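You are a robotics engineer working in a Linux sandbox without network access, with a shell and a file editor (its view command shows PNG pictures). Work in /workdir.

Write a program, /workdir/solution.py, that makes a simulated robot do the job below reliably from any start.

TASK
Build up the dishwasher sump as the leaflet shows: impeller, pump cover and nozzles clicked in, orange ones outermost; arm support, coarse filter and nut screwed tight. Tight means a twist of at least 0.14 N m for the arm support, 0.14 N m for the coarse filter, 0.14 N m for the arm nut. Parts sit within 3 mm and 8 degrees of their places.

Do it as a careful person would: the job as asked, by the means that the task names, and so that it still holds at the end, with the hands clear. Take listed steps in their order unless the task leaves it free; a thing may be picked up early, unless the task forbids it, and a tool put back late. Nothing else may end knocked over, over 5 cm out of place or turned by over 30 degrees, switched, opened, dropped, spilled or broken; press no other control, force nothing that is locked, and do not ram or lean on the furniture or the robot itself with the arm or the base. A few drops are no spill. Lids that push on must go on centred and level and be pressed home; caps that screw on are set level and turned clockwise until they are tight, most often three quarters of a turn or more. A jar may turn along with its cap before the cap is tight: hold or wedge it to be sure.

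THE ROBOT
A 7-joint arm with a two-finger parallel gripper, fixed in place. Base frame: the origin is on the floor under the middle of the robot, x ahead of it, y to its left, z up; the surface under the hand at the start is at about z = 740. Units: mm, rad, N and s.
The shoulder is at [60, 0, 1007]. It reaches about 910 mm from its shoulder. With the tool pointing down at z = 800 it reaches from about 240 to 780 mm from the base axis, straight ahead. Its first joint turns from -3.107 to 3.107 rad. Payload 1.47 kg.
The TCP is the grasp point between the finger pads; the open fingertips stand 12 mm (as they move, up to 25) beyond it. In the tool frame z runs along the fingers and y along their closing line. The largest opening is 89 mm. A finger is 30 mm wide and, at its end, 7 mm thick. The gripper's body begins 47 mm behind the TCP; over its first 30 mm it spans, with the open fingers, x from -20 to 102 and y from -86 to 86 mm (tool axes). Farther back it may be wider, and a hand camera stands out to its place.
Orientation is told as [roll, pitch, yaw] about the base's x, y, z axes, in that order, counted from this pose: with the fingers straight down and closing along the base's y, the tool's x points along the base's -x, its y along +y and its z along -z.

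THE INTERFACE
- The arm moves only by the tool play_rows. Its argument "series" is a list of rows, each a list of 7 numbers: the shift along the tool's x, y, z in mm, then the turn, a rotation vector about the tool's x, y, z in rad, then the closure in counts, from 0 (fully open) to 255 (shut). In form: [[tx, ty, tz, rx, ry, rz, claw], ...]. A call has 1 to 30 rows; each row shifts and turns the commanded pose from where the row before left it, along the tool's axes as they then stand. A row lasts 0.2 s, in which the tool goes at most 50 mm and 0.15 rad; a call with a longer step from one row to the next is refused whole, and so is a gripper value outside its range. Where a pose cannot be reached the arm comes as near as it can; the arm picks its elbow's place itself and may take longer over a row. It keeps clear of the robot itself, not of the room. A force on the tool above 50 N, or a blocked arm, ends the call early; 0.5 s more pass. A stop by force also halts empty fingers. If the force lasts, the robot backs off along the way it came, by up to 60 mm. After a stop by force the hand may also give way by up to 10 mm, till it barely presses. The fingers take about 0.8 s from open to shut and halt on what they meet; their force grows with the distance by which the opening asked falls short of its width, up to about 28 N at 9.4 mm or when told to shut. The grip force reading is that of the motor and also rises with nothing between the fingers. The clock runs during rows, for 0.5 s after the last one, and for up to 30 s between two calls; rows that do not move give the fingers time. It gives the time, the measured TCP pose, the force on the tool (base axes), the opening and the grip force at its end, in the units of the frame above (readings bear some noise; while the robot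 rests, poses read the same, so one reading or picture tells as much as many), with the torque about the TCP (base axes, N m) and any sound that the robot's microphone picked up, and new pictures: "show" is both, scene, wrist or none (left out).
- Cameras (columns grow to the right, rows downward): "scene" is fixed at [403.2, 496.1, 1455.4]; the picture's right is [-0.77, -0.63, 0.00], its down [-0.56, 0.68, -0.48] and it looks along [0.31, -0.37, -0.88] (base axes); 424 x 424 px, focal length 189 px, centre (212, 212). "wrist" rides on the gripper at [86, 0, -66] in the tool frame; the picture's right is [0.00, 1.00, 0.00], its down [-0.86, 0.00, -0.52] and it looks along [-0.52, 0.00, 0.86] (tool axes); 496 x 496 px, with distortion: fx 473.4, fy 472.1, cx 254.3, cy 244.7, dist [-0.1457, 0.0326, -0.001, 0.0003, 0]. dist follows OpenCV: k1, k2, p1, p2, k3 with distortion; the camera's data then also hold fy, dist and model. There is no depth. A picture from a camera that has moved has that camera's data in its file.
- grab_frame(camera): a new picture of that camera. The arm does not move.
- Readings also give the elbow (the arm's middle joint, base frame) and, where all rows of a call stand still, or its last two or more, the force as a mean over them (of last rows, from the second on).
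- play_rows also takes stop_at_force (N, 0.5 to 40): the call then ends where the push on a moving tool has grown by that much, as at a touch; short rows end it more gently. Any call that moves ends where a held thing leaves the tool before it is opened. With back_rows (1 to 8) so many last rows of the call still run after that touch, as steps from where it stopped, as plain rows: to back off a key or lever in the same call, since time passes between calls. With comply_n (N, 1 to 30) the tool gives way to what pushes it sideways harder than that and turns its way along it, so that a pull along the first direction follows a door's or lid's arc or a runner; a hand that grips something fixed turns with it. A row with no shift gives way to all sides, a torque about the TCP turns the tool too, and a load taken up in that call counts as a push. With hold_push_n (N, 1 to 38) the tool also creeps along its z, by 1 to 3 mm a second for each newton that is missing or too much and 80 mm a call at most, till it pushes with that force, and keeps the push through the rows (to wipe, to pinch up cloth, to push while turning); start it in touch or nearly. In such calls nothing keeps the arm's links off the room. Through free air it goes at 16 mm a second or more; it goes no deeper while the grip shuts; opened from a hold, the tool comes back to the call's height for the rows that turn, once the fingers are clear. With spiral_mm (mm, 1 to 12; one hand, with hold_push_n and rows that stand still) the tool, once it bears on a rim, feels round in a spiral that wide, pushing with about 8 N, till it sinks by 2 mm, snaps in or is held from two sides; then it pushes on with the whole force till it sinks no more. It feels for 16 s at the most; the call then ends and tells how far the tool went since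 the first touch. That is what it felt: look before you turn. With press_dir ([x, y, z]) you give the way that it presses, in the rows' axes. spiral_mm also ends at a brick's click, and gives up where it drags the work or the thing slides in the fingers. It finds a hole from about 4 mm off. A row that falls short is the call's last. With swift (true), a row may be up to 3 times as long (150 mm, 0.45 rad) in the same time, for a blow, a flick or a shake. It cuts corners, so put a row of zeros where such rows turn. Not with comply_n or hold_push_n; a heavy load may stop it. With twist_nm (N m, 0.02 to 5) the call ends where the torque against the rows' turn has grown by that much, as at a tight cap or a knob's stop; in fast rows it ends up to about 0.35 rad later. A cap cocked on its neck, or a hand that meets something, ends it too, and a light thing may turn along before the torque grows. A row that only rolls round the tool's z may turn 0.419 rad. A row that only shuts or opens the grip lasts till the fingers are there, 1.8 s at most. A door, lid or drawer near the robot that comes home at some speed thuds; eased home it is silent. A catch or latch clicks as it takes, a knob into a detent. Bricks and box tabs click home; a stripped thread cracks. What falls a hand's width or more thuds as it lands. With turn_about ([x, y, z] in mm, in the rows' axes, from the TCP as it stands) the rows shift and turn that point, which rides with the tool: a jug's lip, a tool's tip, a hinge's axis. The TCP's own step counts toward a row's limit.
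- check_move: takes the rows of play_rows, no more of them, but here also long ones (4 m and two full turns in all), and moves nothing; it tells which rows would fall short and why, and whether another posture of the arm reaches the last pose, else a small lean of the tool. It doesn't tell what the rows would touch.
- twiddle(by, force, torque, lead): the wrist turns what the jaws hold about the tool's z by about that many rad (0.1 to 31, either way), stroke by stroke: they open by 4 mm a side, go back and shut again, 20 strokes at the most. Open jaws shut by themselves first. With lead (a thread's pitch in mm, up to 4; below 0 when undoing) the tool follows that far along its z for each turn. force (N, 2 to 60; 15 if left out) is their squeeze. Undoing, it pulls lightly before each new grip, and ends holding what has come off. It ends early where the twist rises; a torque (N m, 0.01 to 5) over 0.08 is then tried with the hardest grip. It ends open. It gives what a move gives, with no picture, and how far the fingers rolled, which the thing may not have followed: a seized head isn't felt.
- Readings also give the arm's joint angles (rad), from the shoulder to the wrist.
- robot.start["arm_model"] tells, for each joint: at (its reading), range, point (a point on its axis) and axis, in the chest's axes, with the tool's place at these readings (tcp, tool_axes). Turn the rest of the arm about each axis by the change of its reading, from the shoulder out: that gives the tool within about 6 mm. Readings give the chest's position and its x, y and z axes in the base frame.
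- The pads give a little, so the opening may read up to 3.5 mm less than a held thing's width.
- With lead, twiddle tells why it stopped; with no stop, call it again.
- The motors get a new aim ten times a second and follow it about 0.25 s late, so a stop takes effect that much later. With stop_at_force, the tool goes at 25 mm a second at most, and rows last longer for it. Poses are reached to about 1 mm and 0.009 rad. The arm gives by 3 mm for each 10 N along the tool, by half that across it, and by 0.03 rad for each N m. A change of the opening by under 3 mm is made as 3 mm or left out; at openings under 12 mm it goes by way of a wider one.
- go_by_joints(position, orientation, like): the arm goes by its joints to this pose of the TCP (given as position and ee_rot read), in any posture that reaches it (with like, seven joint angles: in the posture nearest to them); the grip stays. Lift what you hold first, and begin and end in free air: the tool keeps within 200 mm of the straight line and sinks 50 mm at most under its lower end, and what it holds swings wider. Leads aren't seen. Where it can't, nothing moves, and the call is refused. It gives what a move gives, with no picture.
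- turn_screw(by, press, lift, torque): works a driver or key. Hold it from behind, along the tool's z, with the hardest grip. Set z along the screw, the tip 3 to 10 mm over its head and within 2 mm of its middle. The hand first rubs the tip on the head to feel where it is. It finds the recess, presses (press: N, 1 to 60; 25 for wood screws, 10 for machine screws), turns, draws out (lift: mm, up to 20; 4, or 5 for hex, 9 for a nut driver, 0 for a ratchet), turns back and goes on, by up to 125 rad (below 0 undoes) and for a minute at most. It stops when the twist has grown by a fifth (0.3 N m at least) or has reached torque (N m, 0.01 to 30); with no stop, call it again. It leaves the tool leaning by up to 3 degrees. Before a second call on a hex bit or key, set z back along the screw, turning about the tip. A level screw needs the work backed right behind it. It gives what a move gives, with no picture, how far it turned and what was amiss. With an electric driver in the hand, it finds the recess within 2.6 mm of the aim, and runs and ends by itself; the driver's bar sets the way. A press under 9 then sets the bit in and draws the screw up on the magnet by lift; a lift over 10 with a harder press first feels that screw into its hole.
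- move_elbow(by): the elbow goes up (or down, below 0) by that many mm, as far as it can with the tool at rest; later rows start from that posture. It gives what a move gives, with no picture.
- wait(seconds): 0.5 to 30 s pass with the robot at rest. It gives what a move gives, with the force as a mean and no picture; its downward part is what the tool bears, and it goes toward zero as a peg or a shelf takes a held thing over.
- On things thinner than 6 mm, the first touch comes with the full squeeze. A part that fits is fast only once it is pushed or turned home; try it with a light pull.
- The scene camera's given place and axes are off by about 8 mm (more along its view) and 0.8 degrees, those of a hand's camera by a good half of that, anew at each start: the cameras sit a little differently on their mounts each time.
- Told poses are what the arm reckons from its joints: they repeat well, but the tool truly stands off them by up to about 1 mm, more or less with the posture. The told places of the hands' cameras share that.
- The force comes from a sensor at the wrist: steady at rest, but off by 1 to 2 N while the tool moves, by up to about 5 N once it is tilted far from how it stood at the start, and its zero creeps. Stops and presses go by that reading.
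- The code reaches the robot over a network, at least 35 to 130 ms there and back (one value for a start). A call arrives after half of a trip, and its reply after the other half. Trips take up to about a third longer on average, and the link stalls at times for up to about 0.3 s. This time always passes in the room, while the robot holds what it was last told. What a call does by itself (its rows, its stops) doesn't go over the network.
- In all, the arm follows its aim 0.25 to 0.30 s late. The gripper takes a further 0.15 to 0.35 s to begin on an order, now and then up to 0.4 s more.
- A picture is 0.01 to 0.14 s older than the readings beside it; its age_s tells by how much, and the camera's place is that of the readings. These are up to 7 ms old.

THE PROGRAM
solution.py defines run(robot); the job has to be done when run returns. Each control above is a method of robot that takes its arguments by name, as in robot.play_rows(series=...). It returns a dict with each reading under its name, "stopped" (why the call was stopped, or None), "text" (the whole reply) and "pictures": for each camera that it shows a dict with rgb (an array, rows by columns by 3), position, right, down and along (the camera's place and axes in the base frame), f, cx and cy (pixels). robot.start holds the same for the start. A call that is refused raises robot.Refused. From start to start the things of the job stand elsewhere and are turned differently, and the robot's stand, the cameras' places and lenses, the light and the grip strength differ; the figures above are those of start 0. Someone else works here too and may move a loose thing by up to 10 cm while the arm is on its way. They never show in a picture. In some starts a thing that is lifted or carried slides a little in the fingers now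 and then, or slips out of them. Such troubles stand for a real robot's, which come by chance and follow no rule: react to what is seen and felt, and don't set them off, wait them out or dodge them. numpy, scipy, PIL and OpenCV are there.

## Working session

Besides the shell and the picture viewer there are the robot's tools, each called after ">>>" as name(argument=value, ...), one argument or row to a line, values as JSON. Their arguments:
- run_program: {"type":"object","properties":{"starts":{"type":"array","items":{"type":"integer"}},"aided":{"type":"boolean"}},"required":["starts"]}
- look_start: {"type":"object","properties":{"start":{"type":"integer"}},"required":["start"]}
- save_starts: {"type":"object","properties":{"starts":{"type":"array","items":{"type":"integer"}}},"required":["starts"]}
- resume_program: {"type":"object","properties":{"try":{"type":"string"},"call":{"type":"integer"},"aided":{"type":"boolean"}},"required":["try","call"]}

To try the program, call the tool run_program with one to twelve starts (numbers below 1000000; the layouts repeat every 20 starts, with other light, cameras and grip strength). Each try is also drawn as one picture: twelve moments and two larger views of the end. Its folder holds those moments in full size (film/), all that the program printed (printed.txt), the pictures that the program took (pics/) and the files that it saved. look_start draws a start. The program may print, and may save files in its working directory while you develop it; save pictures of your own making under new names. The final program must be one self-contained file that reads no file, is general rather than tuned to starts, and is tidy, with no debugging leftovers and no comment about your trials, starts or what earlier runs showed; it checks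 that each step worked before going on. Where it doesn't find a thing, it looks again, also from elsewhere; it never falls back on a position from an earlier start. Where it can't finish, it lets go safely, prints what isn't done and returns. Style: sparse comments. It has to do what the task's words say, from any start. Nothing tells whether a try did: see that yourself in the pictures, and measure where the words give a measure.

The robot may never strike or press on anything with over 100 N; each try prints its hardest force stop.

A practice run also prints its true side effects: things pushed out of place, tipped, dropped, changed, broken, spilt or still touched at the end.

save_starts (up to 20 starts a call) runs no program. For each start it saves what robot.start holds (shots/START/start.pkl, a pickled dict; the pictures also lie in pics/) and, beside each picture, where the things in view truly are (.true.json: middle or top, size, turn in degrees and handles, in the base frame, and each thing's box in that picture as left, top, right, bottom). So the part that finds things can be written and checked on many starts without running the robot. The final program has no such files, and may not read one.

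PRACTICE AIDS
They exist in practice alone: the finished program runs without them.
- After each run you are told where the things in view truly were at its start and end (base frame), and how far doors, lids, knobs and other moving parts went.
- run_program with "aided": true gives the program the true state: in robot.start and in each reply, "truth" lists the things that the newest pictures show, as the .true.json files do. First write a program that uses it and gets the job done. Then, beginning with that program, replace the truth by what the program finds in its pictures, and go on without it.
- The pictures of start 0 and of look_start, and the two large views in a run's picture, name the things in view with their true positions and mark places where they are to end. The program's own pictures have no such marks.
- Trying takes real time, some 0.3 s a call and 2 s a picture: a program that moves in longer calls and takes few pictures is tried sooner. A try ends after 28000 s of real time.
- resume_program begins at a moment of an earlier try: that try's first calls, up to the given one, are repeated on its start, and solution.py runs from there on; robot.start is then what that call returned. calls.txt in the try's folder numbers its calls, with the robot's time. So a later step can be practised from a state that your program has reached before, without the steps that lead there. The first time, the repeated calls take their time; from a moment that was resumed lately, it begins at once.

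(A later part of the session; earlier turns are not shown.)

```bash
cd /workdir/dev; wc -l src/*.py hooks.py build.py mock.py mock2.py off.py; cat src/a_base.py src/b_shapes.py src/c_arm.py
```

```text
  101 src/a_base.py
  183 src/b_shapes.py
  147 src/c_arm.py
  204 src/d_vision.py
  162 src/e_find.py
  241 src/f_plan.py
  270 src/g_work.py
  285 src/h_job.py
   89 hooks.py
   17 build.py
   42 mock.py
   20 mock2.py
   34 off.py
 1795 total
"""Builds up the dishwasher sump in the order of its leaflet.

Parts are found by colour and measured by fitting their edges in wrist pictures.
Lengths are in mm, angles in rad.
"""
import contextlib
import functools
import itertools
from typing import NamedTuple

import cv2
import numpy as np
from scipy.ndimage import distance_transform_edt, maximum_filter
from scipy.spatial import cKDTree
from scipy.spatial.transform import Rotation

TABLE = 740.0
X, Y, Z = np.eye(3)
DOWN = np.diag([-1.0, 1.0, -1.0])
norm = np.linalg.norm


class Trouble(Exception):
    """A step did not work out."""


def turn(vector):
    return cv2.Rodrigues(np.asarray(vector, float))[0]


def rotvec(R):
    return cv2.Rodrigues(np.ascontiguousarray(R))[0].ravel()


def wrap(angle, period=2 * np.pi):
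    return (angle + period / 2) % period - period / 2


def ramp(value, start, end):
    return np.clip((value - start) / (end - start), 0, 1)


def flat(angle):
    return np.array([np.cos(angle), np.sin(angle), 0.0])


def bearing(vector):
    return np.arctan2(vector[1], vector[0])


def between(a, b):
    return np.arctan2(norm(np.cross(a, b)), a @ b)


def swing(a, b):
    """The least rotation that takes direction a to direction b."""
    axis = np.cross(a, b)
    return turn(axis / norm(axis) * between(a, b)) if norm(axis) > 1e-9 else np.eye(3)


def hand(heading, lean=0.0):
    """Tool axes with the camera on the side of heading and the fingers leaning that way."""
    return turn(Z * (heading - np.pi)) @ turn(Y * lean) @ DOWN


class Pose:
    def __init__(self, p=(0, 0, 0), R=np.eye(3)):
        self.p, self.R = np.array(p, float), R

    def __matmul__(self, other):
        return Pose(self.out(other.p), self.R @ other.R)

    def __add__(self, shift):
        return Pose(self.p + shift, self.R)

    def inverse(self):
        return Pose(-self.p @ self.R, self.R.T)

    def out(self, points):
        return points @ self.R.T + self.p

    def into(self, points):
        return (points - self.p) @ self.R

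    def turned(self, R, pivot):
        return Pose(R @ (self.p - pivot) + pivot, R @ self.R)

    def back(self, distance):
        return self + -distance * self.R[:, 2]

    @property
    def axis(self):
        return self.R[:, 2]

    @property
    def yaw(self):
        return bearing(self.R[:, 0])


def gap(points, others):
    return cKDTree(others).query(points)[0].min()
class Sweep:
    """An (r, z) outline swept round a rectangular core; a solid of revolution if there is none."""
    CELL = 0.2

    def __init__(self, outline, at=(0, 0), core=(0, 0), taper=0.0):
        self.outline = np.array(outline, float)
        self.at, self.core, self.taper = np.array(at, float), np.array(core, float), taper
        self.corner = np.array([0, self.outline[:, 1].min() - 2])
        cells = (self.outline - self.corner) / self.CELL
        mask = np.zeros(cells.max(0).astype(int)[::-1] + 12, np.uint8)
        cv2.fillPoly(mask, [np.round(cells * 16).astype(np.int32)], 1, shift=4)
        self.depth = self.CELL * (cv2.distanceTransform(mask, cv2.DIST_L2, 3)
                                  - cv2.distanceTransform(1 - mask, cv2.DIST_L2, 3))

    def inside(self, points):
        """How deep the points lie in the solid."""
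        x, y = np.abs(points[..., 0] - self.at[0]), np.abs(points[..., 1] - self.at[1])
        r = np.hypot(np.maximum(x - self.core[0], 0), np.maximum(y - self.core[1] + self.taper * x, 0))
        rows, columns = self.depth.shape
        return self.depth[np.clip((points[..., 2] - self.corner[1]) / self.CELL + 0.5, 0, rows - 1).astype(int),
                          np.minimum(r / self.CELL + 0.5, columns - 1).astype(int)]

    def loop(self, r, z, step):
        """Points and tangents once round the core."""
        a, b = self.core
        arc = np.linspace(0, np.pi / 2, 16)
        quarter = np.vstack([[a + r, 0], np.c_[a + r * np.cos(arc), b - self.taper * a + r * np.sin(arc)], [0, b + r]])
        length = np.r_[0, np.cumsum(norm(np.diff(quarter, axis=0), axis=1) + 1e-6)]
        count = max(2, int(length[-1] / step))
        s = (np.arange(count) + 0.5) / count * length[-1]
        here, ahead = (np.c_[np.interp(s + d, length, quarter[:, 0]), np.interp(s + d, length, quarter[:, 1])]
                       for d in (-0.02, 0.02))
        way = (ahead - here) / (norm(ahead - here, axis=1)[:, None] + 1e-9)
        return np.vstack([np.c_[here * sign + self.at, np.full(count, z), way * sign, np.zeros(count)]
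                          for sign in itertools.product((1, -1), repeat=2)])

    def sides(self):
        return [(a, b) for a, b in zip(self.outline, np.roll(self.outline, -1, 0)) if a[0] or b[0]]

    def edges(self, step):
        return np.vstack([self.loop(r, z, min(step, r / 2 + self.core.max())) for r, z in self.outline if r > 0])

    def limbs(self, eye, step):
        """The lines along which round walls turn away from the eye."""
        lines = [np.zeros((0, 6))]
        sight = eye[:2] - self.at
        for (r, z0), (r1, z1) in self.sides():
            if r == r1 and z1 > z0 + 2 and r < norm(sight) and not self.core.any():
                z = np.linspace(z0 + 0.5, z1 - 0.5, int((z1 - z0) / step) + 2)
                for sign in (1, -1):
                    foot = self.at + r * flat(bearing(sight) + sign * np.arccos(r / norm(sight)))[:2]
                    lines.append(np.c_[np.tile(foot, (len(z), 1)), z, np.tile(Z, (len(z), 1))])
        return np.vstack(lines)

    def skin(self, step, caps=True):
        rings = [self.loop(r, z, step)[:, :3] for a, b in self.sides() if caps or a[0] == b[0]
                 for r, z in np.linspace(a, b, int(norm(b - a) / step) + 1, endpoint=False)]
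        if self.core.any():
            x, y = np.meshgrid(*(np.linspace(-c, c, int(2 * c / step) + 2) for c in self.core))
            top = np.c_[x.ravel() + self.at[0], y.ravel() + self.at[1], np.full(x.size, self.outline[-1, 1])]
            rings.append(top[np.abs(y.ravel()) <= self.core[1] - self.taper * np.abs(x.ravel())])
        return np.vstack(rings)


def block(r, z0, z1, **where):
    return Sweep([(0, z0), (r, z0), (r, z1), (0, z1)], **where)


class Shape:
    """A main solid, less its holes, with fittings. Its origin is the middle of its underside.

    tilts: how its axis stands when it rests on the table. period: after what turn it looks the same.
    """

    def __init__(self, colour, main, holes=(), fittings=(), tilts=(0,), period=0.0):
        self.colour, self.main, self.holes, self.fittings = colour, main, holes, fittings
        self.tilts, self.period = np.radians(tilts), period
        size = 2 * (main.core.max() + main.outline[:, 0].max())
        self.step = np.clip(size / 40, 0.8, 3.0)
        self.skin = self.gather(lambda sweep: sweep.skin(np.clip(size / 25, 2.0, 4.5), sweep not in holes))
        self.lines = self.gather(lambda sweep: sweep.edges(self.step))
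        self.low, self.high = self.skin.min(0) - 0.5, self.skin.max(0) + 0.5
        self.height = self.skin[:, 2].max()
        self.middle = Z * self.height / 2
        self.radius = norm(self.skin - self.middle, axis=1).max()

    def gather(self, sample):
        points = sample(self.main)
        for hole in self.holes:
            points = points[hole.inside(points) < -0.3]
        return np.vstack([points] + [sample(sweep) for sweep in (*self.holes, *self.fittings)])

    def solid(self, points):
        full = self.main.inside(points) > 0.45
        for hole in self.holes:
            full[full] = hole.inside(points[full]) < -0.3
        for fitting in self.fittings:
            full |= fitting.inside(points) > 0.45
        return full

    def edges(self, eye):
        return np.vstack([self.lines] + [sweep.limbs(eye, self.step) for sweep in (self.main, *self.fittings)])

    def resting(self, spot, yaw=0.0, tilt=0.0, level=TABLE):
        """Its pose when it rests on a level surface with its middle over the spot."""
        R = turn(Z * yaw) @ turn(Y * tilt)
        return Pose([*(spot[:2] - (R @ self.middle)[:2]), level - (self.skin @ R[2]).min()], R)


NECK, WELL, PUMP, DRAIN = (65, 0), (-70, 0), (0, -50), (0, 52)
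JETS = (50, 95, 140)
NOZZLE = [(0, 0), (4, 0), (4.8, 1), (4.8, 7), (8.5, 7), (8.5, 16), (6, 19.3), (1.8, 19.3), (0, 19.3)]
SHAPES = {
    'sump': Shape(
        'grey', Sweep([(0, 38), (30.2, 38), (30.2, 73), (26.1, 73), (26.1, 66), (19.2, 66), (19.2, 42), (0, 42)],
                      core=(109.8, 59.8)),
        holes=[block(40.75, 4.4, 42, at=WELL), block(23.8, 36.2, 42, at=PUMP), block(9.85, 34.2, 42, at=DRAIN),
               block(33.8, 36.2, 42, at=NECK)],
        fittings=[Sweep([(33.8, 36.2), (36.6, 36.2), (36.6, 50), (33.8, 50)], at=NECK),
                  Sweep([(40.75, 0), (44, 0), (44, 40), (40.75, 40)], at=WELL),
                  Sweep([(0, 4.4), (19, 4.4), (19, 15), (16, 18), (0, 18)], at=WELL),
                  block(4, 36.2, 49, at=NECK), block(2.5, 36.2, 47, at=PUMP)], period=2 * np.pi),
    'diverter disc': Shape(
        'green', Sweep([(4.4, 0), (32.5, 0), (32.5, 4), (9, 4), (9, 15), (8, 16), (4.4, 16)]),
        holes=[block(6.9, 0, 4, at=21 * flat(a)[:2]) for a in (0, 2 * np.pi / 3)], period=2 * np.pi),
    'check valve': Shape(
        'red', Sweep([(0, 0), (9.3, 0), (9.3, 6.8), (6, 6.8), (6, 22.4), (4.5, 23.9), (0, 23.9)]), tilts=(0, 101)),
    'impeller': Shape(
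        'white', Sweep([(2.8, 0), (19.7, 0), (19.7, 2.4), (7, 2.4), (7, 17), (6, 17.9), (2.8, 17.9)])),
    'pump cover': Shape('dark', Sweep([(0, 0), (23.4, 0), (23.4, 23.4), (22, 24.9), (0, 24.9)])),
    'arm support': Shape(
        'dark', Sweep([(0, 13.4), (38.8, 13.4), (38.8, 1), (39.9, 0), (42, 0), (42, 16.5), (40.5, 18), (15, 18),
                       (15, 62.8), (10, 62.8), (10, 101), (8.3, 102.7), (4, 102.7), (4, 112), (2.9, 113.3), (0, 113.3)]),
        tilts=(0, 110.8)),
    'filter screen': Shape(
        'grey', block(25, 0, 3, core=(110, 60)),
        holes=[block(16.3, 0, 3, at=NECK), block(40.75, 0, 3, at=WELL)],
        fittings=[Sweep([(40.75, 0), (45, 0), (45, 14), (40.75, 14)], at=WELL), block(1, 3, 17, core=(4, 25))],
        period=2 * np.pi),
    'fine filter': Shape(
        'grey', Sweep([(36, 0), (39, 0), (39, 76), (40, 76), (40, 86), (36, 86)]), tilts=(0, 90)),
    'coarse filter': Shape(
        'blue', Sweep([(0, 82.8), (21.5, 82.8), (21.5, 0), (24, 0), (24, 82.8), (40.8, 82.8), (40.8, 85.7), (0, 85.7)]),
        fittings=[block(1, 85.7, 101.2, core=(21, 4.4))], tilts=(0, 78), period=np.pi),
    'bearing ring': Shape('white', Sweep([(10.5, 0), (18, 0), (18, 10), (11.5, 10), (10.5, 9)])),
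    'spray arm': Shape(
        'grey', block(6, 0, 16, core=(150, 18), taper=0.074),
        holes=[block(10.4, 0, 16)] + [block(5.15, 8.5, 16, at=(side * r, 0)) for r in JETS for side in (1, -1)],
        fittings=[Sweep([(10.4, 16), (19, 16), (19, 20), (10.4, 20)])], period=np.pi),
    'blue nozzle': Shape('blue', Sweep(NOZZLE), tilts=(0, 90)),
    'orange nozzle': Shape('orange', Sweep(NOZZLE), tilts=(0, 90)),
    'thrust washer': Shape('dark', Sweep([(10.5, 0), (16, 0), (16, 8), (11.3, 8), (10.5, 7.2)])),
    'arm nut': Shape('blue', Sweep([(0, 0), (15.3, 0), (15.3, 12.3), (13, 15.3), (0, 15.3)])),
    'nozzle holder': Shape('tan', block(1, 0, 10, core=(64, 41.5)), period=np.pi),
    'leaflet': Shape('grey', block(1, 0, 8, core=(147.5, 209)), tilts=(60,)),
}


class Body:
    """A thing in the room; it moves along with its carrier, if it has one."""

    def __init__(self, name, pose):
        self.name, self.shape = name, SHAPES[name]
        self.carrier, self.local = None, pose

    @property
    def pose(self):
        return self.carrier.pose @ self.local if self.carrier else self.local

    @pose.setter
    def pose(self, pose):
        self.local = self.carrier.pose.inverse() @ pose if self.carrier else pose

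    @property
    def middle(self):
        return self.pose.out(self.shape.middle)

    def ride(self, carrier):
        pose, self.carrier = self.pose, carrier
        self.pose = pose

    def skin(self):
        return self.pose.out(self.shape.skin)
OPEN = 88.8
CAMERA = Pose([86.5, 0, -65.7], np.array([[0, 1, 0], [-0.856, 0, -0.517], [-0.517, 0, 0.856]]).T)


def fingertip(width):
    """How far the fingertips stand beyond the TCP."""
    return np.sqrt(55 ** 2 - (width / 2 - 9) ** 2) - 30


def hand_boxes(width):
    """Boxes (least corner, greatest corner) round the hand's half with y > 0: three of a finger, then the body."""
    half, tip = width / 2, fingertip(width)
    return np.array([[[-15, half, tip - 38], [15, half + 7, tip]],
                     [[-11, half + 4, tip - 40], [11, half + 13, tip - 16]],
                     [[-15, half + 2, tip - 56], [15, half + 20, tip - 37]],
                     [[-17, min(half + 2, 16), -100], [17, half + 41, tip - 50]],
                     [[-20, -1, -77], [20, 50, -47]],
                     [[-40, -1, -170], [40, 52, -77]],
                     [[0, -1, -105], [112, 45, -47]]])


class Chain:
    """The arm's kinematics, used to choose postures with the elbow up."""
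    WRIST = 247

    def __init__(self, start):
        model = start['arm_model']
        chest = Pose(start['chest position'], np.array(start['chest axes'], float).T)
        self.zero, self.limits = np.array(model['at']), np.array(model['range']) + [0.08, -0.08]
        self.points = chest.out(np.array(model['point'], float))
        axes = np.array(model['axis']) @ chest.R.T
        self.axes = axes / norm(axes, axis=1)[:, None]
        self.tool = chest @ Pose(model['tcp'], Rotation.from_matrix(np.array(model['tool_axes']).T).as_matrix())
        self.base = self.points[0] * [1, 1, 0]

    def forward(self, q):
        """The tool's pose, and each joint's axis and place."""
        R, shift, axes, points = np.eye(3), np.zeros(3), np.empty((7, 3)), np.empty((7, 3))
        for i in range(7):
            axes[i], points[i] = R @ self.axes[i], R @ self.points[i] + shift
            R = R @ turn(self.axes[i] * (q[i] - self.zero[i]))
            shift = points[i] - R @ self.points[i]
        return Pose(shift, R) @ self.tool, axes, points

    def solve(self, pose, near=None):
        """Joint angles for the pose, or None."""
        wrist = pose.back(self.WRIST).p - self.points[1]
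        if not 150 < norm(wrist) < 735:
            return None
        if near is None:
            far = ramp(norm(wrist[:2]), 250, 700)
            near = [bearing(wrist), 1.3 * far - 0.6, 0, 2.6 - 1.5 * far, 0, 1.1, -self.polar(pose)[5]]
        q = np.array(near, float)
        for i in range(45):
            tool, axes, points = self.forward(q)
            error = np.r_[(pose.p - tool.p) / 300, rotvec(pose.R @ tool.R.T)]
            J = np.r_[np.cross(axes, tool.p - points).T / 300, axes.T]
            inverse = J.T @ np.linalg.inv(J @ J.T + 1e-3 * np.eye(6))
            pull = -q * [0, 0, 0.5, 0, 0.08, 0, 0] * (i < 25)
            step = inverse @ error + pull - inverse @ (J @ pull)
            q += step * min(1, 0.4 / (np.abs(step).max() + 1e-9))
            if np.abs(step).max() < 2e-3:
                break
        within = np.all((q > self.limits[:, 0]) & (q < self.limits[:, 1])) and 0.45 < q[3] < 3.04
        clear_of_pole = q[0] > -0.15 or q[1] > -0.68
        return q if within and clear_of_pole and norm(error) < 3e-3 else None

    def polar(self, pose):
        """The pose as seen from the base: reach, bearing, height, lean (two numbers) and roll."""
        way = pose.p - self.base
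        R = turn(-Z * bearing(way)) @ pose.R
        lean = swing(-Z, R[:, 2])
        return np.r_[norm(way[:2]), bearing(way), way[2], rotvec(lean)[:2], bearing(lean.T @ R[:, 0])]

    def placed(self, polar):
        reach, angle, height, *lean, roll = polar
        return Pose(self.base + reach * flat(angle) + Z * height, turn(Z * angle) @ turn([*lean, 0]) @ hand(roll))

    def arc(self, start, end):
        """Poses, half a row apart, that lead round the base from one polar pose to the other."""
        poses = [self.placed(polar) for polar in np.linspace(start, end, 9)]
        steps = [before.inverse() @ after for before, after in zip(poses, poses[1:])]
        rows = int(8 * max(max(norm(step.p) / 46, norm(rotvec(step.R)) / 0.14) for step in steps)) + 1
        return [self.placed(polar) for polar in np.linspace(start, end, 2 * rows + 1)[1:]]


class Arm:
    """Moves the robot and keeps track of the measured and the commanded pose."""

    def __init__(self, robot):
        self.robot, self.chain, self.heard = robot, Chain(robot.start), ''
        self.read(robot.start)
        self.aim, self.claw = self.pose, 0

    def read(self, reply):
        self.pose = Pose(reply['position'], Rotation.from_euler('xyz', reply['ee_rot']).as_matrix() @ DOWN)
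        self.q, self.width = np.array(reply['joint angles']), reply['width']
        self.twist, self.heard = reply['ft_torque'][2], self.heard + str(reply.get('heard', ''))
        self.force = np.array(reply.get('mean force', reply['force']))  #dev
        trace(self, reply)  #dev
        return reply

    def call(self, control, **arguments):
        note_call(control, arguments)  #dev
        try:
            return self.read(getattr(self.robot, control)(**arguments))
        except self.robot.Refused as refusal:
            raise Trouble(f'the robot refused a move ({refusal})') from None

    def play(self, steps, rest=0, show='none', **options):
        """Plays steps (shift and turn in tool axes), then so many rows at rest."""
        rows = [[*map(float, step), self.claw] for step in [*steps, *np.zeros((rest, 6))]]
        for first in range(0, len(rows), 30):
            reply = self.call('play_rows', series=rows[first:first + 30], **options,
                              show=show if first + 30 >= len(rows) else 'none')
            for row in rows[first:first + 30]:
                self.aim = self.aim @ Pose(row[:3], turn(row[3:6]))
            strayed = norm(self.aim.p - self.pose.p) > 4 or norm(rotvec(self.aim.R.T @ self.pose.R)) > 0.04
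            if reply['stopped'] or strayed or 'hold_push_n' in options:
                self.aim = self.pose
                break
        return reply

    def settle(self):
        """At rest in free air the tool stands at its commanded pose, which a push may have shifted."""
        if norm(self.aim.p - self.pose.p) > 1.6 or norm(rotvec(self.aim.R.T @ self.pose.R)) > 0.015:
            self.aim = self.pose

    def follow(self, poses, rest=2, **options):
        steps = [before.inverse() @ after for before, after in zip([self.aim, *poses], poses)]
        return self.play([np.r_[step.p, rotvec(step.R)] for step in steps], rest, **options)

    def move(self, goal, step=30.0, rest=2, **options):
        """Goes in a straight line."""
        shift, spin = goal.p - self.aim.p, rotvec(goal.R @ self.aim.R.T)
        shares = np.linspace(0, 1, int(max(norm(shift) / step, norm(spin) / 0.12)) + 2)[1:]
        return self.follow([Pose(self.aim.p + s * shift, turn(s * spin) @ self.aim.R) for s in shares], rest, **options)

    def jump(self, goal, q):
        reply = self.call('go_by_joints', position=goal.p.tolist(), like=q.tolist(),
                          orientation=Rotation.from_matrix(goal.R @ DOWN).as_euler('xyz').tolist())
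        self.aim = goal if norm(goal.p - self.pose.p) < 3 else self.pose
        return reply

    def grip(self, width):
        self.claw = int(np.clip(round((OPEN - width) / 0.35), 0, 255)) if width > 0 else 255
        return self.play([], 1)
```

```bash
cd /workdir/dev; cat src/f_plan.py
```

```text
MARGINS = np.array([0, 0.5, 1, 1, 2, 4, 5])
ROOMY = 25.0
SLIGHT_LEANS = tuple(np.radians(np.outer([10, 20, 30], [1, -1]).ravel()))
STEEP_LEANS = tuple(np.radians(np.outer([40, 50, 60, 70, 80, 90, 105, 120, 135, 150], [1, -1]).ravel()))


def hand_gap(points, width, most=ROOMY):
    """How far points, in tool axes, keep from the hand."""
    x, y, z = points[:, 0], np.abs(points[:, 1]), points[:, 2]
    for (low, high), margin in zip(hand_boxes(width), MARGINS):
        a, b = low - margin - most, high + margin + most
        near = (x > a[0]) & (x < b[0]) & (y > a[1]) & (y < b[1]) & (z > a[2]) & (z < b[2])
        if near.any():
            close = np.c_[x[near], y[near], z[near]]
            most = min(most, norm(close - np.clip(close, low, high), axis=1).min() - margin)
    return most


def hand_height(tool, width):
    """The height of the hand's lowest corner."""
    up = tool.R[2] * [1, -np.sign(tool.R[2, 1]), 1]
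    return tool.p[2] + ((hand_boxes(width) * up).min(1).sum(1) - 2 * MARGINS).min()


class Space:
    """The room that some things and the table leave for the robot and its load."""

    def __init__(self, bodies, chain, level):
        self.points = np.vstack([body.skin() for body in bodies] + [chain.base])
        self.columns, self.tree = self.points.T.copy(), cKDTree(self.points)
        self.chain, self.level = chain, level

    def round_hand(self, tool, width):
        return hand_gap((tool.R.T @ self.columns).T - tool.p @ tool.R, width)

    def round_points(self, points, radii=0.0):
        distances = self.tree.query(points, distance_upper_bound=np.max(radii) + ROOMY)[0]
        return min(ROOMY, (distances - radii).min())

    def round_links(self, q):
        tool, _, joints = self.chain.forward(q)
        centres = np.vstack([[tool.back(d).p for d in (190, 230, 270)], np.linspace(joints[5], joints[3], 6)])
        radii = np.r_[np.full(3, 55), np.full(6, 80)]
        return min(self.round_points(centres, radii), (centres[:, 2] - radii).min() - self.level)

    def round_tool(self, tool, width, load):
        room = min(self.round_hand(tool, width), hand_height(tool, width) - self.level)
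        if load is None:
            return room
        points = tool.out(load)
        return min(room, self.round_points(points), points[:, 2].min() - self.level)

    def passable(self, poses, width, load):
        """Whether the hand and its load can go through the poses; near the ends they need less room."""
        ends = [(end, self.round_tool(end, width, load)) for end in (poses[0], poses[-1])]
        for pose in poses[1:-1]:
            need = min(room - 1.5 + 0.2 * norm((pose.p - end.p)[:2]) + 15 * norm(rotvec(pose.R @ end.R.T))
                       for end, room in ends)
            if self.round_tool(pose, width, load) < min(need, 20):
                return False
        return True

    def reachable(self, poses, q):
        """Whether the arm can follow the poses from this posture."""
        for pose in poses:
            q = self.chain.solve(pose, q)
            if q is None or self.round_links(q) < -5:
                return False
        return True


class Hold(NamedTuple):
    """Where a part can be pinched: its width, between which heights and, unless it is round, across which bearing."""
    width: float
    low: float
    high: float
    across: float = None

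    def opened(self, by):
        return min(self.width + by, OPEN)


HOLDS = {
    'diverter disc': [Hold(18, 5.5, 15)],
    'check valve': [Hold(12, 11, 22)],
    'impeller': [Hold(14, 9.5, 17)],
    'pump cover': [Hold(46.8, 8.5, 23)],
    'arm support': [Hold(30, 22, 62), Hold(20, 64, 100), Hold(84, 1, 17)],
    'filter screen': [Hold(10, 4.5, 17, 0), Hold(52, 4.5, 17, np.pi / 2)],
    'fine filter': [Hold(80, 77.5, 86)],
    'coarse filter': [Hold(11, 87.5, 101, np.pi / 2), Hold(48, 5, 80)],
    'bearing ring': [Hold(36, 2, 10)],
    'spray arm': [Hold(48, 2, 16, np.pi / 2), Hold(38, 16.8, 20)],
    'blue nozzle': [Hold(17, 9.5, 16)],
    'orange nozzle': [Hold(17, 9.5, 16)],
    'thrust washer': [Hold(32, 1.8, 8)],
    'arm nut': [Hold(31, 2, 12.3)],
}


class Grasp(NamedTuple):
    cost: float
    hold: Hold
    lean: float
    opening: float
    tool: Pose


@functools.cache
def pad_places(name, hold, lean):
    """Tool poses on the part, with the camera toward its x, at which the pads bear well; the best come first."""
    R, tip, shape = hand(0, lean), fingertip(hold.width), SHAPES[name]
    skin = shape.skin @ turn(Z * (0 if hold.across is None else hold.across + np.pi / 2))
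    line = np.linspace(Z * hold.low, Z * hold.high, 40)
    heights = np.arange(hold.low - 12 * bool(lean), hold.high + 12, max(1, (hold.high - hold.low) / 10))
    places = []
    for height, aside in itertools.product(heights, np.arange(-12, 13, 2) if lean else [0]):
        tool = Pose([aside, 0, height], R).back(tip)
        x, _, z = tool.into(line).T
        touching = (np.abs(x) < 13) & (z < tip - 1.5 * bool(lean) + 0.1) & (z > tip - 28)
        length = touching.mean() * (hold.high - hold.low)
        if length > min(4.5, 0.45 * (hold.high - hold.low)):
            cost = 8 / min(length, 22) + abs(x[touching].mean()) / 40 + abs(height - shape.height / 2) / 200
            places.append((cost, tool))
    return [(cost, tool) for cost, tool in sorted(places, key=lambda place: place[0])
            if all(hand_gap(tool.into(skin), hold.opened(by), 2) > 0.7 for by in (2, 14))]


class Planner:
    """Chooses grasps on a body, and places for it on the table."""

    def __init__(self, body, space, chart, shunned):
        self.body, self.space, self.chart, self.chain, self.shunned = body, space, chart, space.chain, shunned

    def access(self, tool, width):
        """The cost of coming to this pose along the tool's axis, and the posture there; None if it is barred."""
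        room = self.space.round_hand(tool, width)
        q = self.chain.solve(tool) if room > 1 else None
        if q is None or self.space.round_links(q) < 0 or any(self.chain.solve(near, q) is None
                                                             for near in (tool.back(80), tool + Z * 45)):
            return None
        room = min(room, *(self.space.round_hand(tool.back(d), width) for d in (22, 45)))
        strain = (ramp(abs(q[6]), 2.2, 2.9) + ramp(q[3], 0.9, 0.45) + ramp(q[3], 2.85, 3.05) + ramp(abs(q[4]), 1.5, 3)
                  + ramp(q[5], -1.2, -1.55) + 0.04 * abs(q[6]))
        failures = sum(norm(tool.p - bad.p) < 25 and norm(rotvec(tool.R.T @ bad.R)) < 0.4 for bad in self.shunned)
        return (5 / min(room, 15) + between(tool.axis, -Z) ** 2 + strain + 2 * failures, q) if room > 1 else None

    def grasps(self, leans, pose=None, holds=None):
        """The grasps that can be reached, cheapest first."""
        pose, name, found = pose or self.body.pose, self.body.name, []
        for hold, lean in itertools.product(holds or HOLDS[name], leans):
            keyed = hold.across is not None
            for heading in hold.across + np.array([-0.5, 0.5]) * np.pi if keyed else np.radians(range(0, 360, 15)):
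                frame = Pose(R=turn(Z * heading))
                if (pose.R @ frame.R @ hand(0, lean))[2, 2] > -0.35:
                    continue
                cost, tool = next(((cost, frame @ tool) for cost, tool in pad_places(name, hold, lean)
                                   if self.above_table(pose @ frame @ tool, hold)), (0, None))
                if not tool or hand_gap(tool.into(self.body.shape.skin), hold.opened(7), 2) < 0.5:
                    continue
                narrow = self.space.round_hand(pose @ tool, hold.opened(14)) < 5
                opening = hold.opened(7 if narrow else 14)
                access = self.access(pose @ tool, opening)
                if access:
                    found.append(Grasp(cost + access[0] + 0.5 * (narrow + HOLDS[name].index(hold)), hold, lean, opening, tool))
        return sorted(found, key=lambda grasp: grasp.cost)

    def above_table(self, tool, hold):
        return all(hand_height(tool, hold.opened(by)) > self.space.level + 1.5 for by in (0, 14))

    def places(self, grasp, poses, bias=0.0):
        """(cost, pose) for those poses that the body can be brought to in this grasp; bias favours a low last joint."""
        options = []
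        for pose in poses:
            access = self.above_table(pose @ grasp.tool, grasp.hold) and self.access(pose @ grasp.tool, grasp.hold.opened(8))
            if access:
                options.append((access[0] + bias * access[1][6], pose))
        return sorted(options, key=lambda option: option[0])

    def spots(self):
        """Bare places within easy reach, roomy and near ones first."""
        low, high = self.chart.table.min(0), self.chart.table.max(0)
        grid = np.mgrid[low[0]:high[0]:20, low[1]:high[1]:20].reshape(2, -1).T
        reach = norm(grid - self.chain.base[:2], axis=1)
        room = np.minimum(cKDTree(self.space.points[:, :2]).query(grid)[0], [self.chart.inset(spot) - 15 for spot in grid])
        cost = (norm(grid - self.body.middle[:2], axis=1) / 400 + np.abs(reach - 490) / 200
                - np.minimum(room, self.body.shape.radius + 55) / 25)
        chosen = []
        for i in np.argsort(cost):
            if 290 < reach[i] < 660 and room[i] > 30 and all(norm(grid[i] - spot) > 45 for spot in chosen):
                chosen.append(grid[i])
        return chosen[:14]

    def rests(self, spot, like):
        """Poses at the spot, tilted like the given one, in which the body keeps clear of the rest."""
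        shape = self.body.shape
        first = like + np.r_[spot - like.out(shape.middle)[:2], 0]
        poses = [first.turned(turn(Z * yaw), np.r_[spot, 0]) for yaw in np.radians(range(0, 360, 20))]
        return [pose for pose in poses if self.space.round_points(pose.out(shape.skin[::3])) > 15
                and min(self.chart.inset(point) for point in pose.out(shape.skin[::len(shape.skin) // 30])) > 12]

    def transfer(self, grasps, upright, leans, holds=None):
        """A grasp, and a pose on the table to bring the body to, from which it can be taken with one of the leans."""
        rests = [self.rests(spot, Pose(Z * self.space.level) if upright else self.body.pose) for spot in self.spots()]
        kinds = {(grasp.hold, grasp.lean): grasp for grasp in grasps[::-1] if not upright or abs(grasp.lean) < 1.6}
        plans = []
        for grasp in sorted(kinds.values(), key=lambda grasp: grasp.cost):
            for rank, poses in enumerate(rests):
                places = self.places(grasp, poses)[:1 if upright else None]
                found = [(grasp.cost + cost + then.cost + 0.1 * rank, grasp, pose) for cost, pose in places
                         for then in self.grasps(leans, pose, holds)[:1]]
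                plans += found
                if found:
                    break
            if len(plans) > 3:
                break
        return min(plans, key=lambda plan: plan[0], default=(None,))[1:]

    def direct(self, seats, leans, holds):
        """A grasp in which the body can go straight to one of its seats."""
        grasps = self.grasps(leans, holds=holds)[:12 if self.body.shape.period or len(leans) > 1 else 1]
        plans = [(grasp.cost + cost, grasp) for grasp in grasps for cost, _ in self.places(grasp, seats)]
        return min(plans, key=lambda plan: plan[0], default=(0, None))[1]

    def route(self, seats):
        """The next grasp, and the pose on the table where the body first has to go, if any."""
        large = self.body.shape.radius > 100
        holds = HOLDS[self.body.name][:None if large else 1]
        if self.body.pose.axis[2] > 0.98:
            grasp = self.direct(seats, (0, *SLIGHT_LEANS) if large else (0,), holds)
            if grasp:
                return grasp, None
        elif self.body.shape.radius < 16:
            grasp = self.direct(seats, tuple(np.radians([90, -90, 80, -80])), holds)
            if grasp:
                return grasp, None
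        grasps = self.grasps((0, *SLIGHT_LEANS, *STEEP_LEANS))
        plan = self.transfer(grasps, True, (0,), holds) or self.transfer(grasps, False, STEEP_LEANS[4:10:2])
        if not plan:
            raise Trouble(f'there is no way to take the {self.body.name}')
        return plan
```

```bash
cd /workdir/dev; cat src/g_work.py
```

```text
THINGS = [name for name in SHAPES if not name.endswith(' nozzle')] + ['blue nozzle'] * 4 + ['orange nozzle'] * 2


class Barred(Trouble):
    """There is no free way to a pose."""


class Bench:
    """The robot at its table: it gets about, and keeps track of where things are."""

    def __init__(self, robot):
        self.arm, self.eye = Arm(robot), Eye()
        self.chain, self.level = self.arm.chain, TABLE
        self.held = self.chart = self.wood = None
        self.shunned, self.last_seen = [], {}

    def named(self, name):
        return [body for body in self.eye.bodies if body.name == name]

    def forget(self, body):
        self.eye.bodies.remove(body)
        self.last_seen[body.name] = body.middle

    def space(self, *without):
        return Space([body for body in self.eye.bodies if body not in (self.held, *without)], self.chain, self.level)

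    def planner(self, body):
        return Planner(body, self.space(body), self.chart, self.shunned)

    def look(self, reply=None):
        if not (reply and reply.get('pictures')):
            reply = self.arm.play([], 1, show='wrist')
        return View(reply['pictures']['wrist'], self.arm.pose, self.arm.width, self.eye)

    def ways(self, goal):
        """Lists of polar waypoints from here to the goal, short ones first."""
        here, there = self.chain.polar(self.arm.aim), self.chain.polar(goal)
        yield here, there
        top = min(max(here[2], there[2]), self.level + 330)
        for rise, pull in (0, 0), (30, 0), (70, 0), (30, 50), (120, 0), (70, 110), (130, 110), (0, 200), (200, 200):
            up, over = (np.r_[end[0] + np.clip(470 - end[0], -pull, pull), end[1], top + rise, end[3:]] for end in (here, there))
            yield from ((here, over, there), (here, up, there), (here, up, over, there))
            if pull > 100:
                yield here, up, up * [1, 1, 1, 0, 0, 1], over * [1, 1, 1, 0, 0, 1], over, there

    def travel(self, *goals):
        """Takes the tool to the first of the goals that a free way leads to; gives its number and the view from there."""
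        load = self.held and self.held.local.out(self.held.shape.skin[::4])
        space = self.space()
        goals = [(i, goal) for i, goal in enumerate(goals) if self.chain.solve(goal) is not None]
        for attempt in range(2 * bool(goals)):
            if attempt:
                self.unwind(space, load)
            for i, goal, way in ((i, goal, way) for i, goal in goals for way in self.ways(goal)):
                legs = [self.chain.arc(a, b) for a, b in zip(way, way[1:]) if np.abs(a - b).max() > 1e-6]
                poses = [self.arm.aim] + sum(legs, [])
                if space.passable(poses, self.arm.width, load) and space.reachable(poses[2::2], self.arm.q):
                    log('way', len(way), way[1][2], self.arm.q)  #dev
                    reply = self.check(self.arm.follow(sum((leg[1::2] + leg[-1:] for leg in legs), []), 1, show='wrist'))
                    if norm(self.arm.pose.p - goal.p) < 6 and norm(rotvec(self.arm.pose.R.T @ goal.R)) < 0.04:
                        log('landed', self.arm.pose.p - self.arm.aim.p)  #dev
                        self.arm.settle()
                        return i, self.look(reply)
                    break
        raise Barred('the way is barred')

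    def unwind(self, space, load):
        """Brings the arm to a plain posture high above the table."""
        log('unwind', self.arm.q)  #dev
        here = self.chain.polar(self.arm.pose)
        for rise, pull in (250, 200), (180, 100), (100, 0):
            up = np.r_[here[0] + np.clip(470 - here[0], -pull, pull), here[1], min(here[2] + rise, self.level + 380), here[3:]]
            poses = [self.arm.aim] + self.chain.arc(here, up)
            if space.passable(poses, self.arm.width, load):
                self.check(self.arm.follow(poses[2::2]))
                break
        plain = self.chain.placed(np.r_[470, here[1], self.level + 340, 0, 0, np.clip(here[5], -2, 2)])
        if self.arm.pose.p[2] > self.level + 230:
            self.check(self.arm.jump(plain, self.chain.solve(plain)))

    @staticmethod
    def check(reply):
        if reply['stopped']:
            raise Trouble(f'a move was {reply["stopped"]}')
        return reply

    def views_from(self, choices):
        """A view for each list of poses that holds one within reach."""
        views = []
        for poses in choices:
            with contextlib.suppress(Barred):
                views.append(self.travel(*poses)[1])
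        return views

    def over(self, reach, angle, height, lean):
        """The tool's pose for a picture from above a spot on the table."""
        R = hand(angle, lean)
        return Pose(self.chain.base + reach * flat(angle) + Z * (self.level + height) - R @ CAMERA.p, R)

    def survey(self, shift=0.0):
        """Pictures of the whole table."""
        rings = (430, 0.35, range(100, -60, -38)), (690, 0.543, range(-56, 110, 26))
        return self.views_from([self.over(reach, np.radians(angle + shift), 490, lean)]
                               for reach, lean, angles in rings for angle in angles)

    def look_round(self, spot):
        """Pictures of the table round a spot, which the fingers leave free."""
        reach, angle = self.chain.polar(Pose(spot))[:2]
        return self.views_from([self.over(far, angle + aside / far, height, np.clip(0.45 + np.arctan((reach - far) / height), 0, 0.9))
                                for height, far in ((380, np.clip(reach, 400, 700)), (420, np.clip(reach, 480, 620)))]
                               for aside in (-45, 45))

    def calibrate(self, sump, survey):
        """Measures the sump from all round, and with it the camera's mount and the table's height."""
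        way = bearing(sump.middle - self.chain.base)
        spot = self.chain.base + flat(way) * min(norm((sump.middle - self.chain.base)[:2]), 590) + Z * self.level
        views = self.views_from([Pose(spot + Z * height, hand(way + angle))] for height, angles in
                                ((290, (0,)), (250, (-1.6, 1.6)), (160, (2.4, 0.8, -0.8, -2.4))) for angle in angles)
        if len(views) < 4:
            return
        moves = np.array([slide(X, 25), slide(Y, 25), spin(Z, 0.15)])
        pose, _ = self.eye.fit(sump, views[:1], moves, fine=[slide(Z, 15)])
        pose, _ = self.eye.refine(sump, pose + Z * (self.level - pose.p[2]), views[:3], moves, 14, True)
        pose, _ = self.eye.refine(sump, pose, views, moves, 5, True)
        views += [view for view in survey if len(self.eye.outline(sump, pose, view)) > 200]
        sump.pose, share = self.eye.refine(sump, pose, views, np.array([*moves, slide(Z, 3)]), 3, True)
        log('calibrated', sump.pose.p, sump.pose.yaw, share, self.eye.mount.p, rotvec(self.eye.mount.R) * 200)  #dev
        if share > 0.45:
            self.level, self.eye.calibrated = sump.pose.p[2], True

    def missing(self):
        names = list(THINGS)
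        for body in self.eye.bodies:
            names.remove(body.name)
        return names

    def explore(self):
        """Finds the sump, and then all else."""
        self.arm.move(self.arm.pose + Z * max(0, self.level + 380 - self.arm.pose.p[2]), 45, 0)
        for shift in (0, 12, -9):
            self.eye.bodies, self.eye.mount = [], Pose()
            views = self.survey(shift)
            self.wood = table_tint(views)
            self.chart = Chart(views, self.wood, self.level)
            self.chart.find(self.eye, ['sump', 'leaflet'])
            for sump in self.named('sump'):
                self.calibrate(sump, views)
            if self.eye.calibrated:
                self.eye.bodies = self.named('sump')
                self.chart = Chart(views, self.wood, self.level)
                self.chart.find(self.eye, self.missing())
                log('missing', self.missing())  #dev
                return
        raise Trouble('the sump was not found')

    def search(self, name):
        """Looks for a thing that is not where it was: round that place, then all over the table."""
        near = self.last_seen.pop(name, None)
        for shift in (None, 13, -6)[near is None:]:
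            views = self.look_round(near) if shift is None else self.survey(shift)
            found = views and Chart(views, self.wood, self.level, self.chart.table).find(self.eye, [name])
            log('search', name, shift, near, found and found[0].middle)  #dev
            if found:
                return found[0]
        raise Trouble(f'the {name} was not found')

    def measure(self, body, view):
        """Fits a body that rests on the table; tells whether it is there."""
        shape, poses = body.shape, [body.pose]
        if shape.radius < 16:
            poses += [shape.resting(body.middle, yaw, tilt, self.level) for tilt in shape.tilts
                      for yaw in np.arange(0, 6.2 if tilt else 0.1, np.pi / 4)]
        fits = [self.eye.fit(body, [view], loose_moves(shape, pose, 7, min(12 / shape.radius, 0.45)), pose) for pose in poses]
        pose, share = max(fits, key=lambda fit: fit[1])
        if shape.period and shape.radius < 70:
            pose, share = self.eye.fit(body, [view], [spin(pose.axis, shape.period / 2)], pose, loose_moves(shape, pose, 3, 0.1))
        report('measure', self, body, pose, share, view)  #dev
        if share > 0.3:
            body.pose = pose
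        return share > 0.3


class Handler(Bench):
    """Picks parts up, measures them in the fingers and puts them down."""

    @staticmethod
    def hover_distance(body, grasp):
        depth = fingertip(grasp.opening) - grasp.tool.into(body.shape.skin)[:, 2].min()
        return np.clip(depth + 16, 45, 80)

    def pick(self, body, grasp):
        """Takes the body up; tells False if it has to be planned for anew."""
        before = self.origin = body.pose
        tool = before @ grasp.tool
        self.arm.grip(grasp.opening)
        self.shunned.append(tool)
        if not self.measure(body, self.travel(tool.back(self.hover_distance(body, grasp)))[1]):
            self.forget(body)
            return False
        if norm(body.pose.out(grasp.tool.p) - tool.p) > 5 or norm(rotvec(before.R.T @ body.pose.R)) > 0.12:
            self.shunned.pop()
            return False
        self.close_on(body, grasp)
        self.shunned.pop()
        probe(self, 'closed')  #dev
        self.check(self.arm.move(self.arm.pose + Z * 40, 15, 0))
        return True

    def close_on(self, body, grasp):
        tool, distance = body.pose @ grasp.tool, self.hover_distance(body, grasp)
        self.arm.move(tool.back(distance - 14), rest=0)
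        blocked = self.arm.move(tool, 10, stop_at_force=9)['stopped']
        if not blocked:
            self.arm.grip(0)
        if blocked or abs(self.arm.width + 0.5 - grasp.hold.width) > 3.5:
            self.arm.grip(grasp.opening)
            self.arm.move(tool.back(distance))
            raise Trouble(f'the fingers did not close on the {body.name}')
        self.held, self.grasp = body, grasp
        body.ride(self.arm)
        body.local = body.local + -body.local.out(Z * grasp.hold.high)[1] * Y

    def measure_load(self, view):
        """Fits the held body, which may have slid or turned between the pads."""
        body, (x, y, z) = self.held, self.arm.pose.R.T
        fine = [slide(y, 1)] + [spin(body.pose.axis, 0.03)] * bool(body.shape.period)
        still = self.eye.fit(body, [view], [slide(x, 2)], fine=fine)
        slid = self.eye.fit(body, [view], [slide(x, 7), slide(z, 9), spin(y, 0.2)], fine=fine)
        report('still', self, body, *still, view)  #dev
        report('slid', self, body, *slid, view)  #dev
        body.pose, share = slid if slid[1] > 1.2 * still[1] + 0.06 else still
        return share

    def release(self, by=8):
        body, self.held = self.held, None
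        body.ride(None)
        self.arm.grip(self.grasp.hold.opened(by))
        self.arm.move(self.arm.pose.back(self.hover_distance(body, self.grasp)), 15, 0)

    def put_down(self, *poses):
        """Sets the held body on the table in the first of the poses that it can be brought to."""
        body = self.held
        i, view = self.travel(*((pose + Z * 35) @ body.local.inverse() for pose in poses))
        self.measure_load(view)
        tool = poses[i] @ body.local.inverse()
        self.check(self.arm.move(tool + Z * 12, rest=0))
        self.arm.move(tool + Z * -5, 3, stop_at_force=3)
        log('put down', body.pose.p - poses[i].p)  #dev
        self.release(10)
        body.pose = poses[i]

    def holding(self):
        """Whether the fingers still hold their load; a lost one will be looked for."""
        if self.held:
            self.arm.play([], 3)
            if self.arm.width < self.grasp.hold.width - 5:
                self.held.ride(None)
                self.forget(self.held)
                log('LOST', self.held.name, self.held.middle)  #dev
                self.held = None
        return bool(self.held)

    def set_aside(self):
        """Empties the hand: what it holds goes back where it came from, or to another bare place."""
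        if self.holding():
            body = self.held
            self.arm.move(self.arm.pose + Z * np.clip(self.level + 170 - body.pose.p[2], 0, 110), 12, 0)
            planner = self.planner(body)
            rests = [pose for spot in planner.spots()[:3] for _, pose in planner.places(self.grasp, planner.rests(spot, self.origin))[:1]]
            self.put_down(*rests, self.origin)
```

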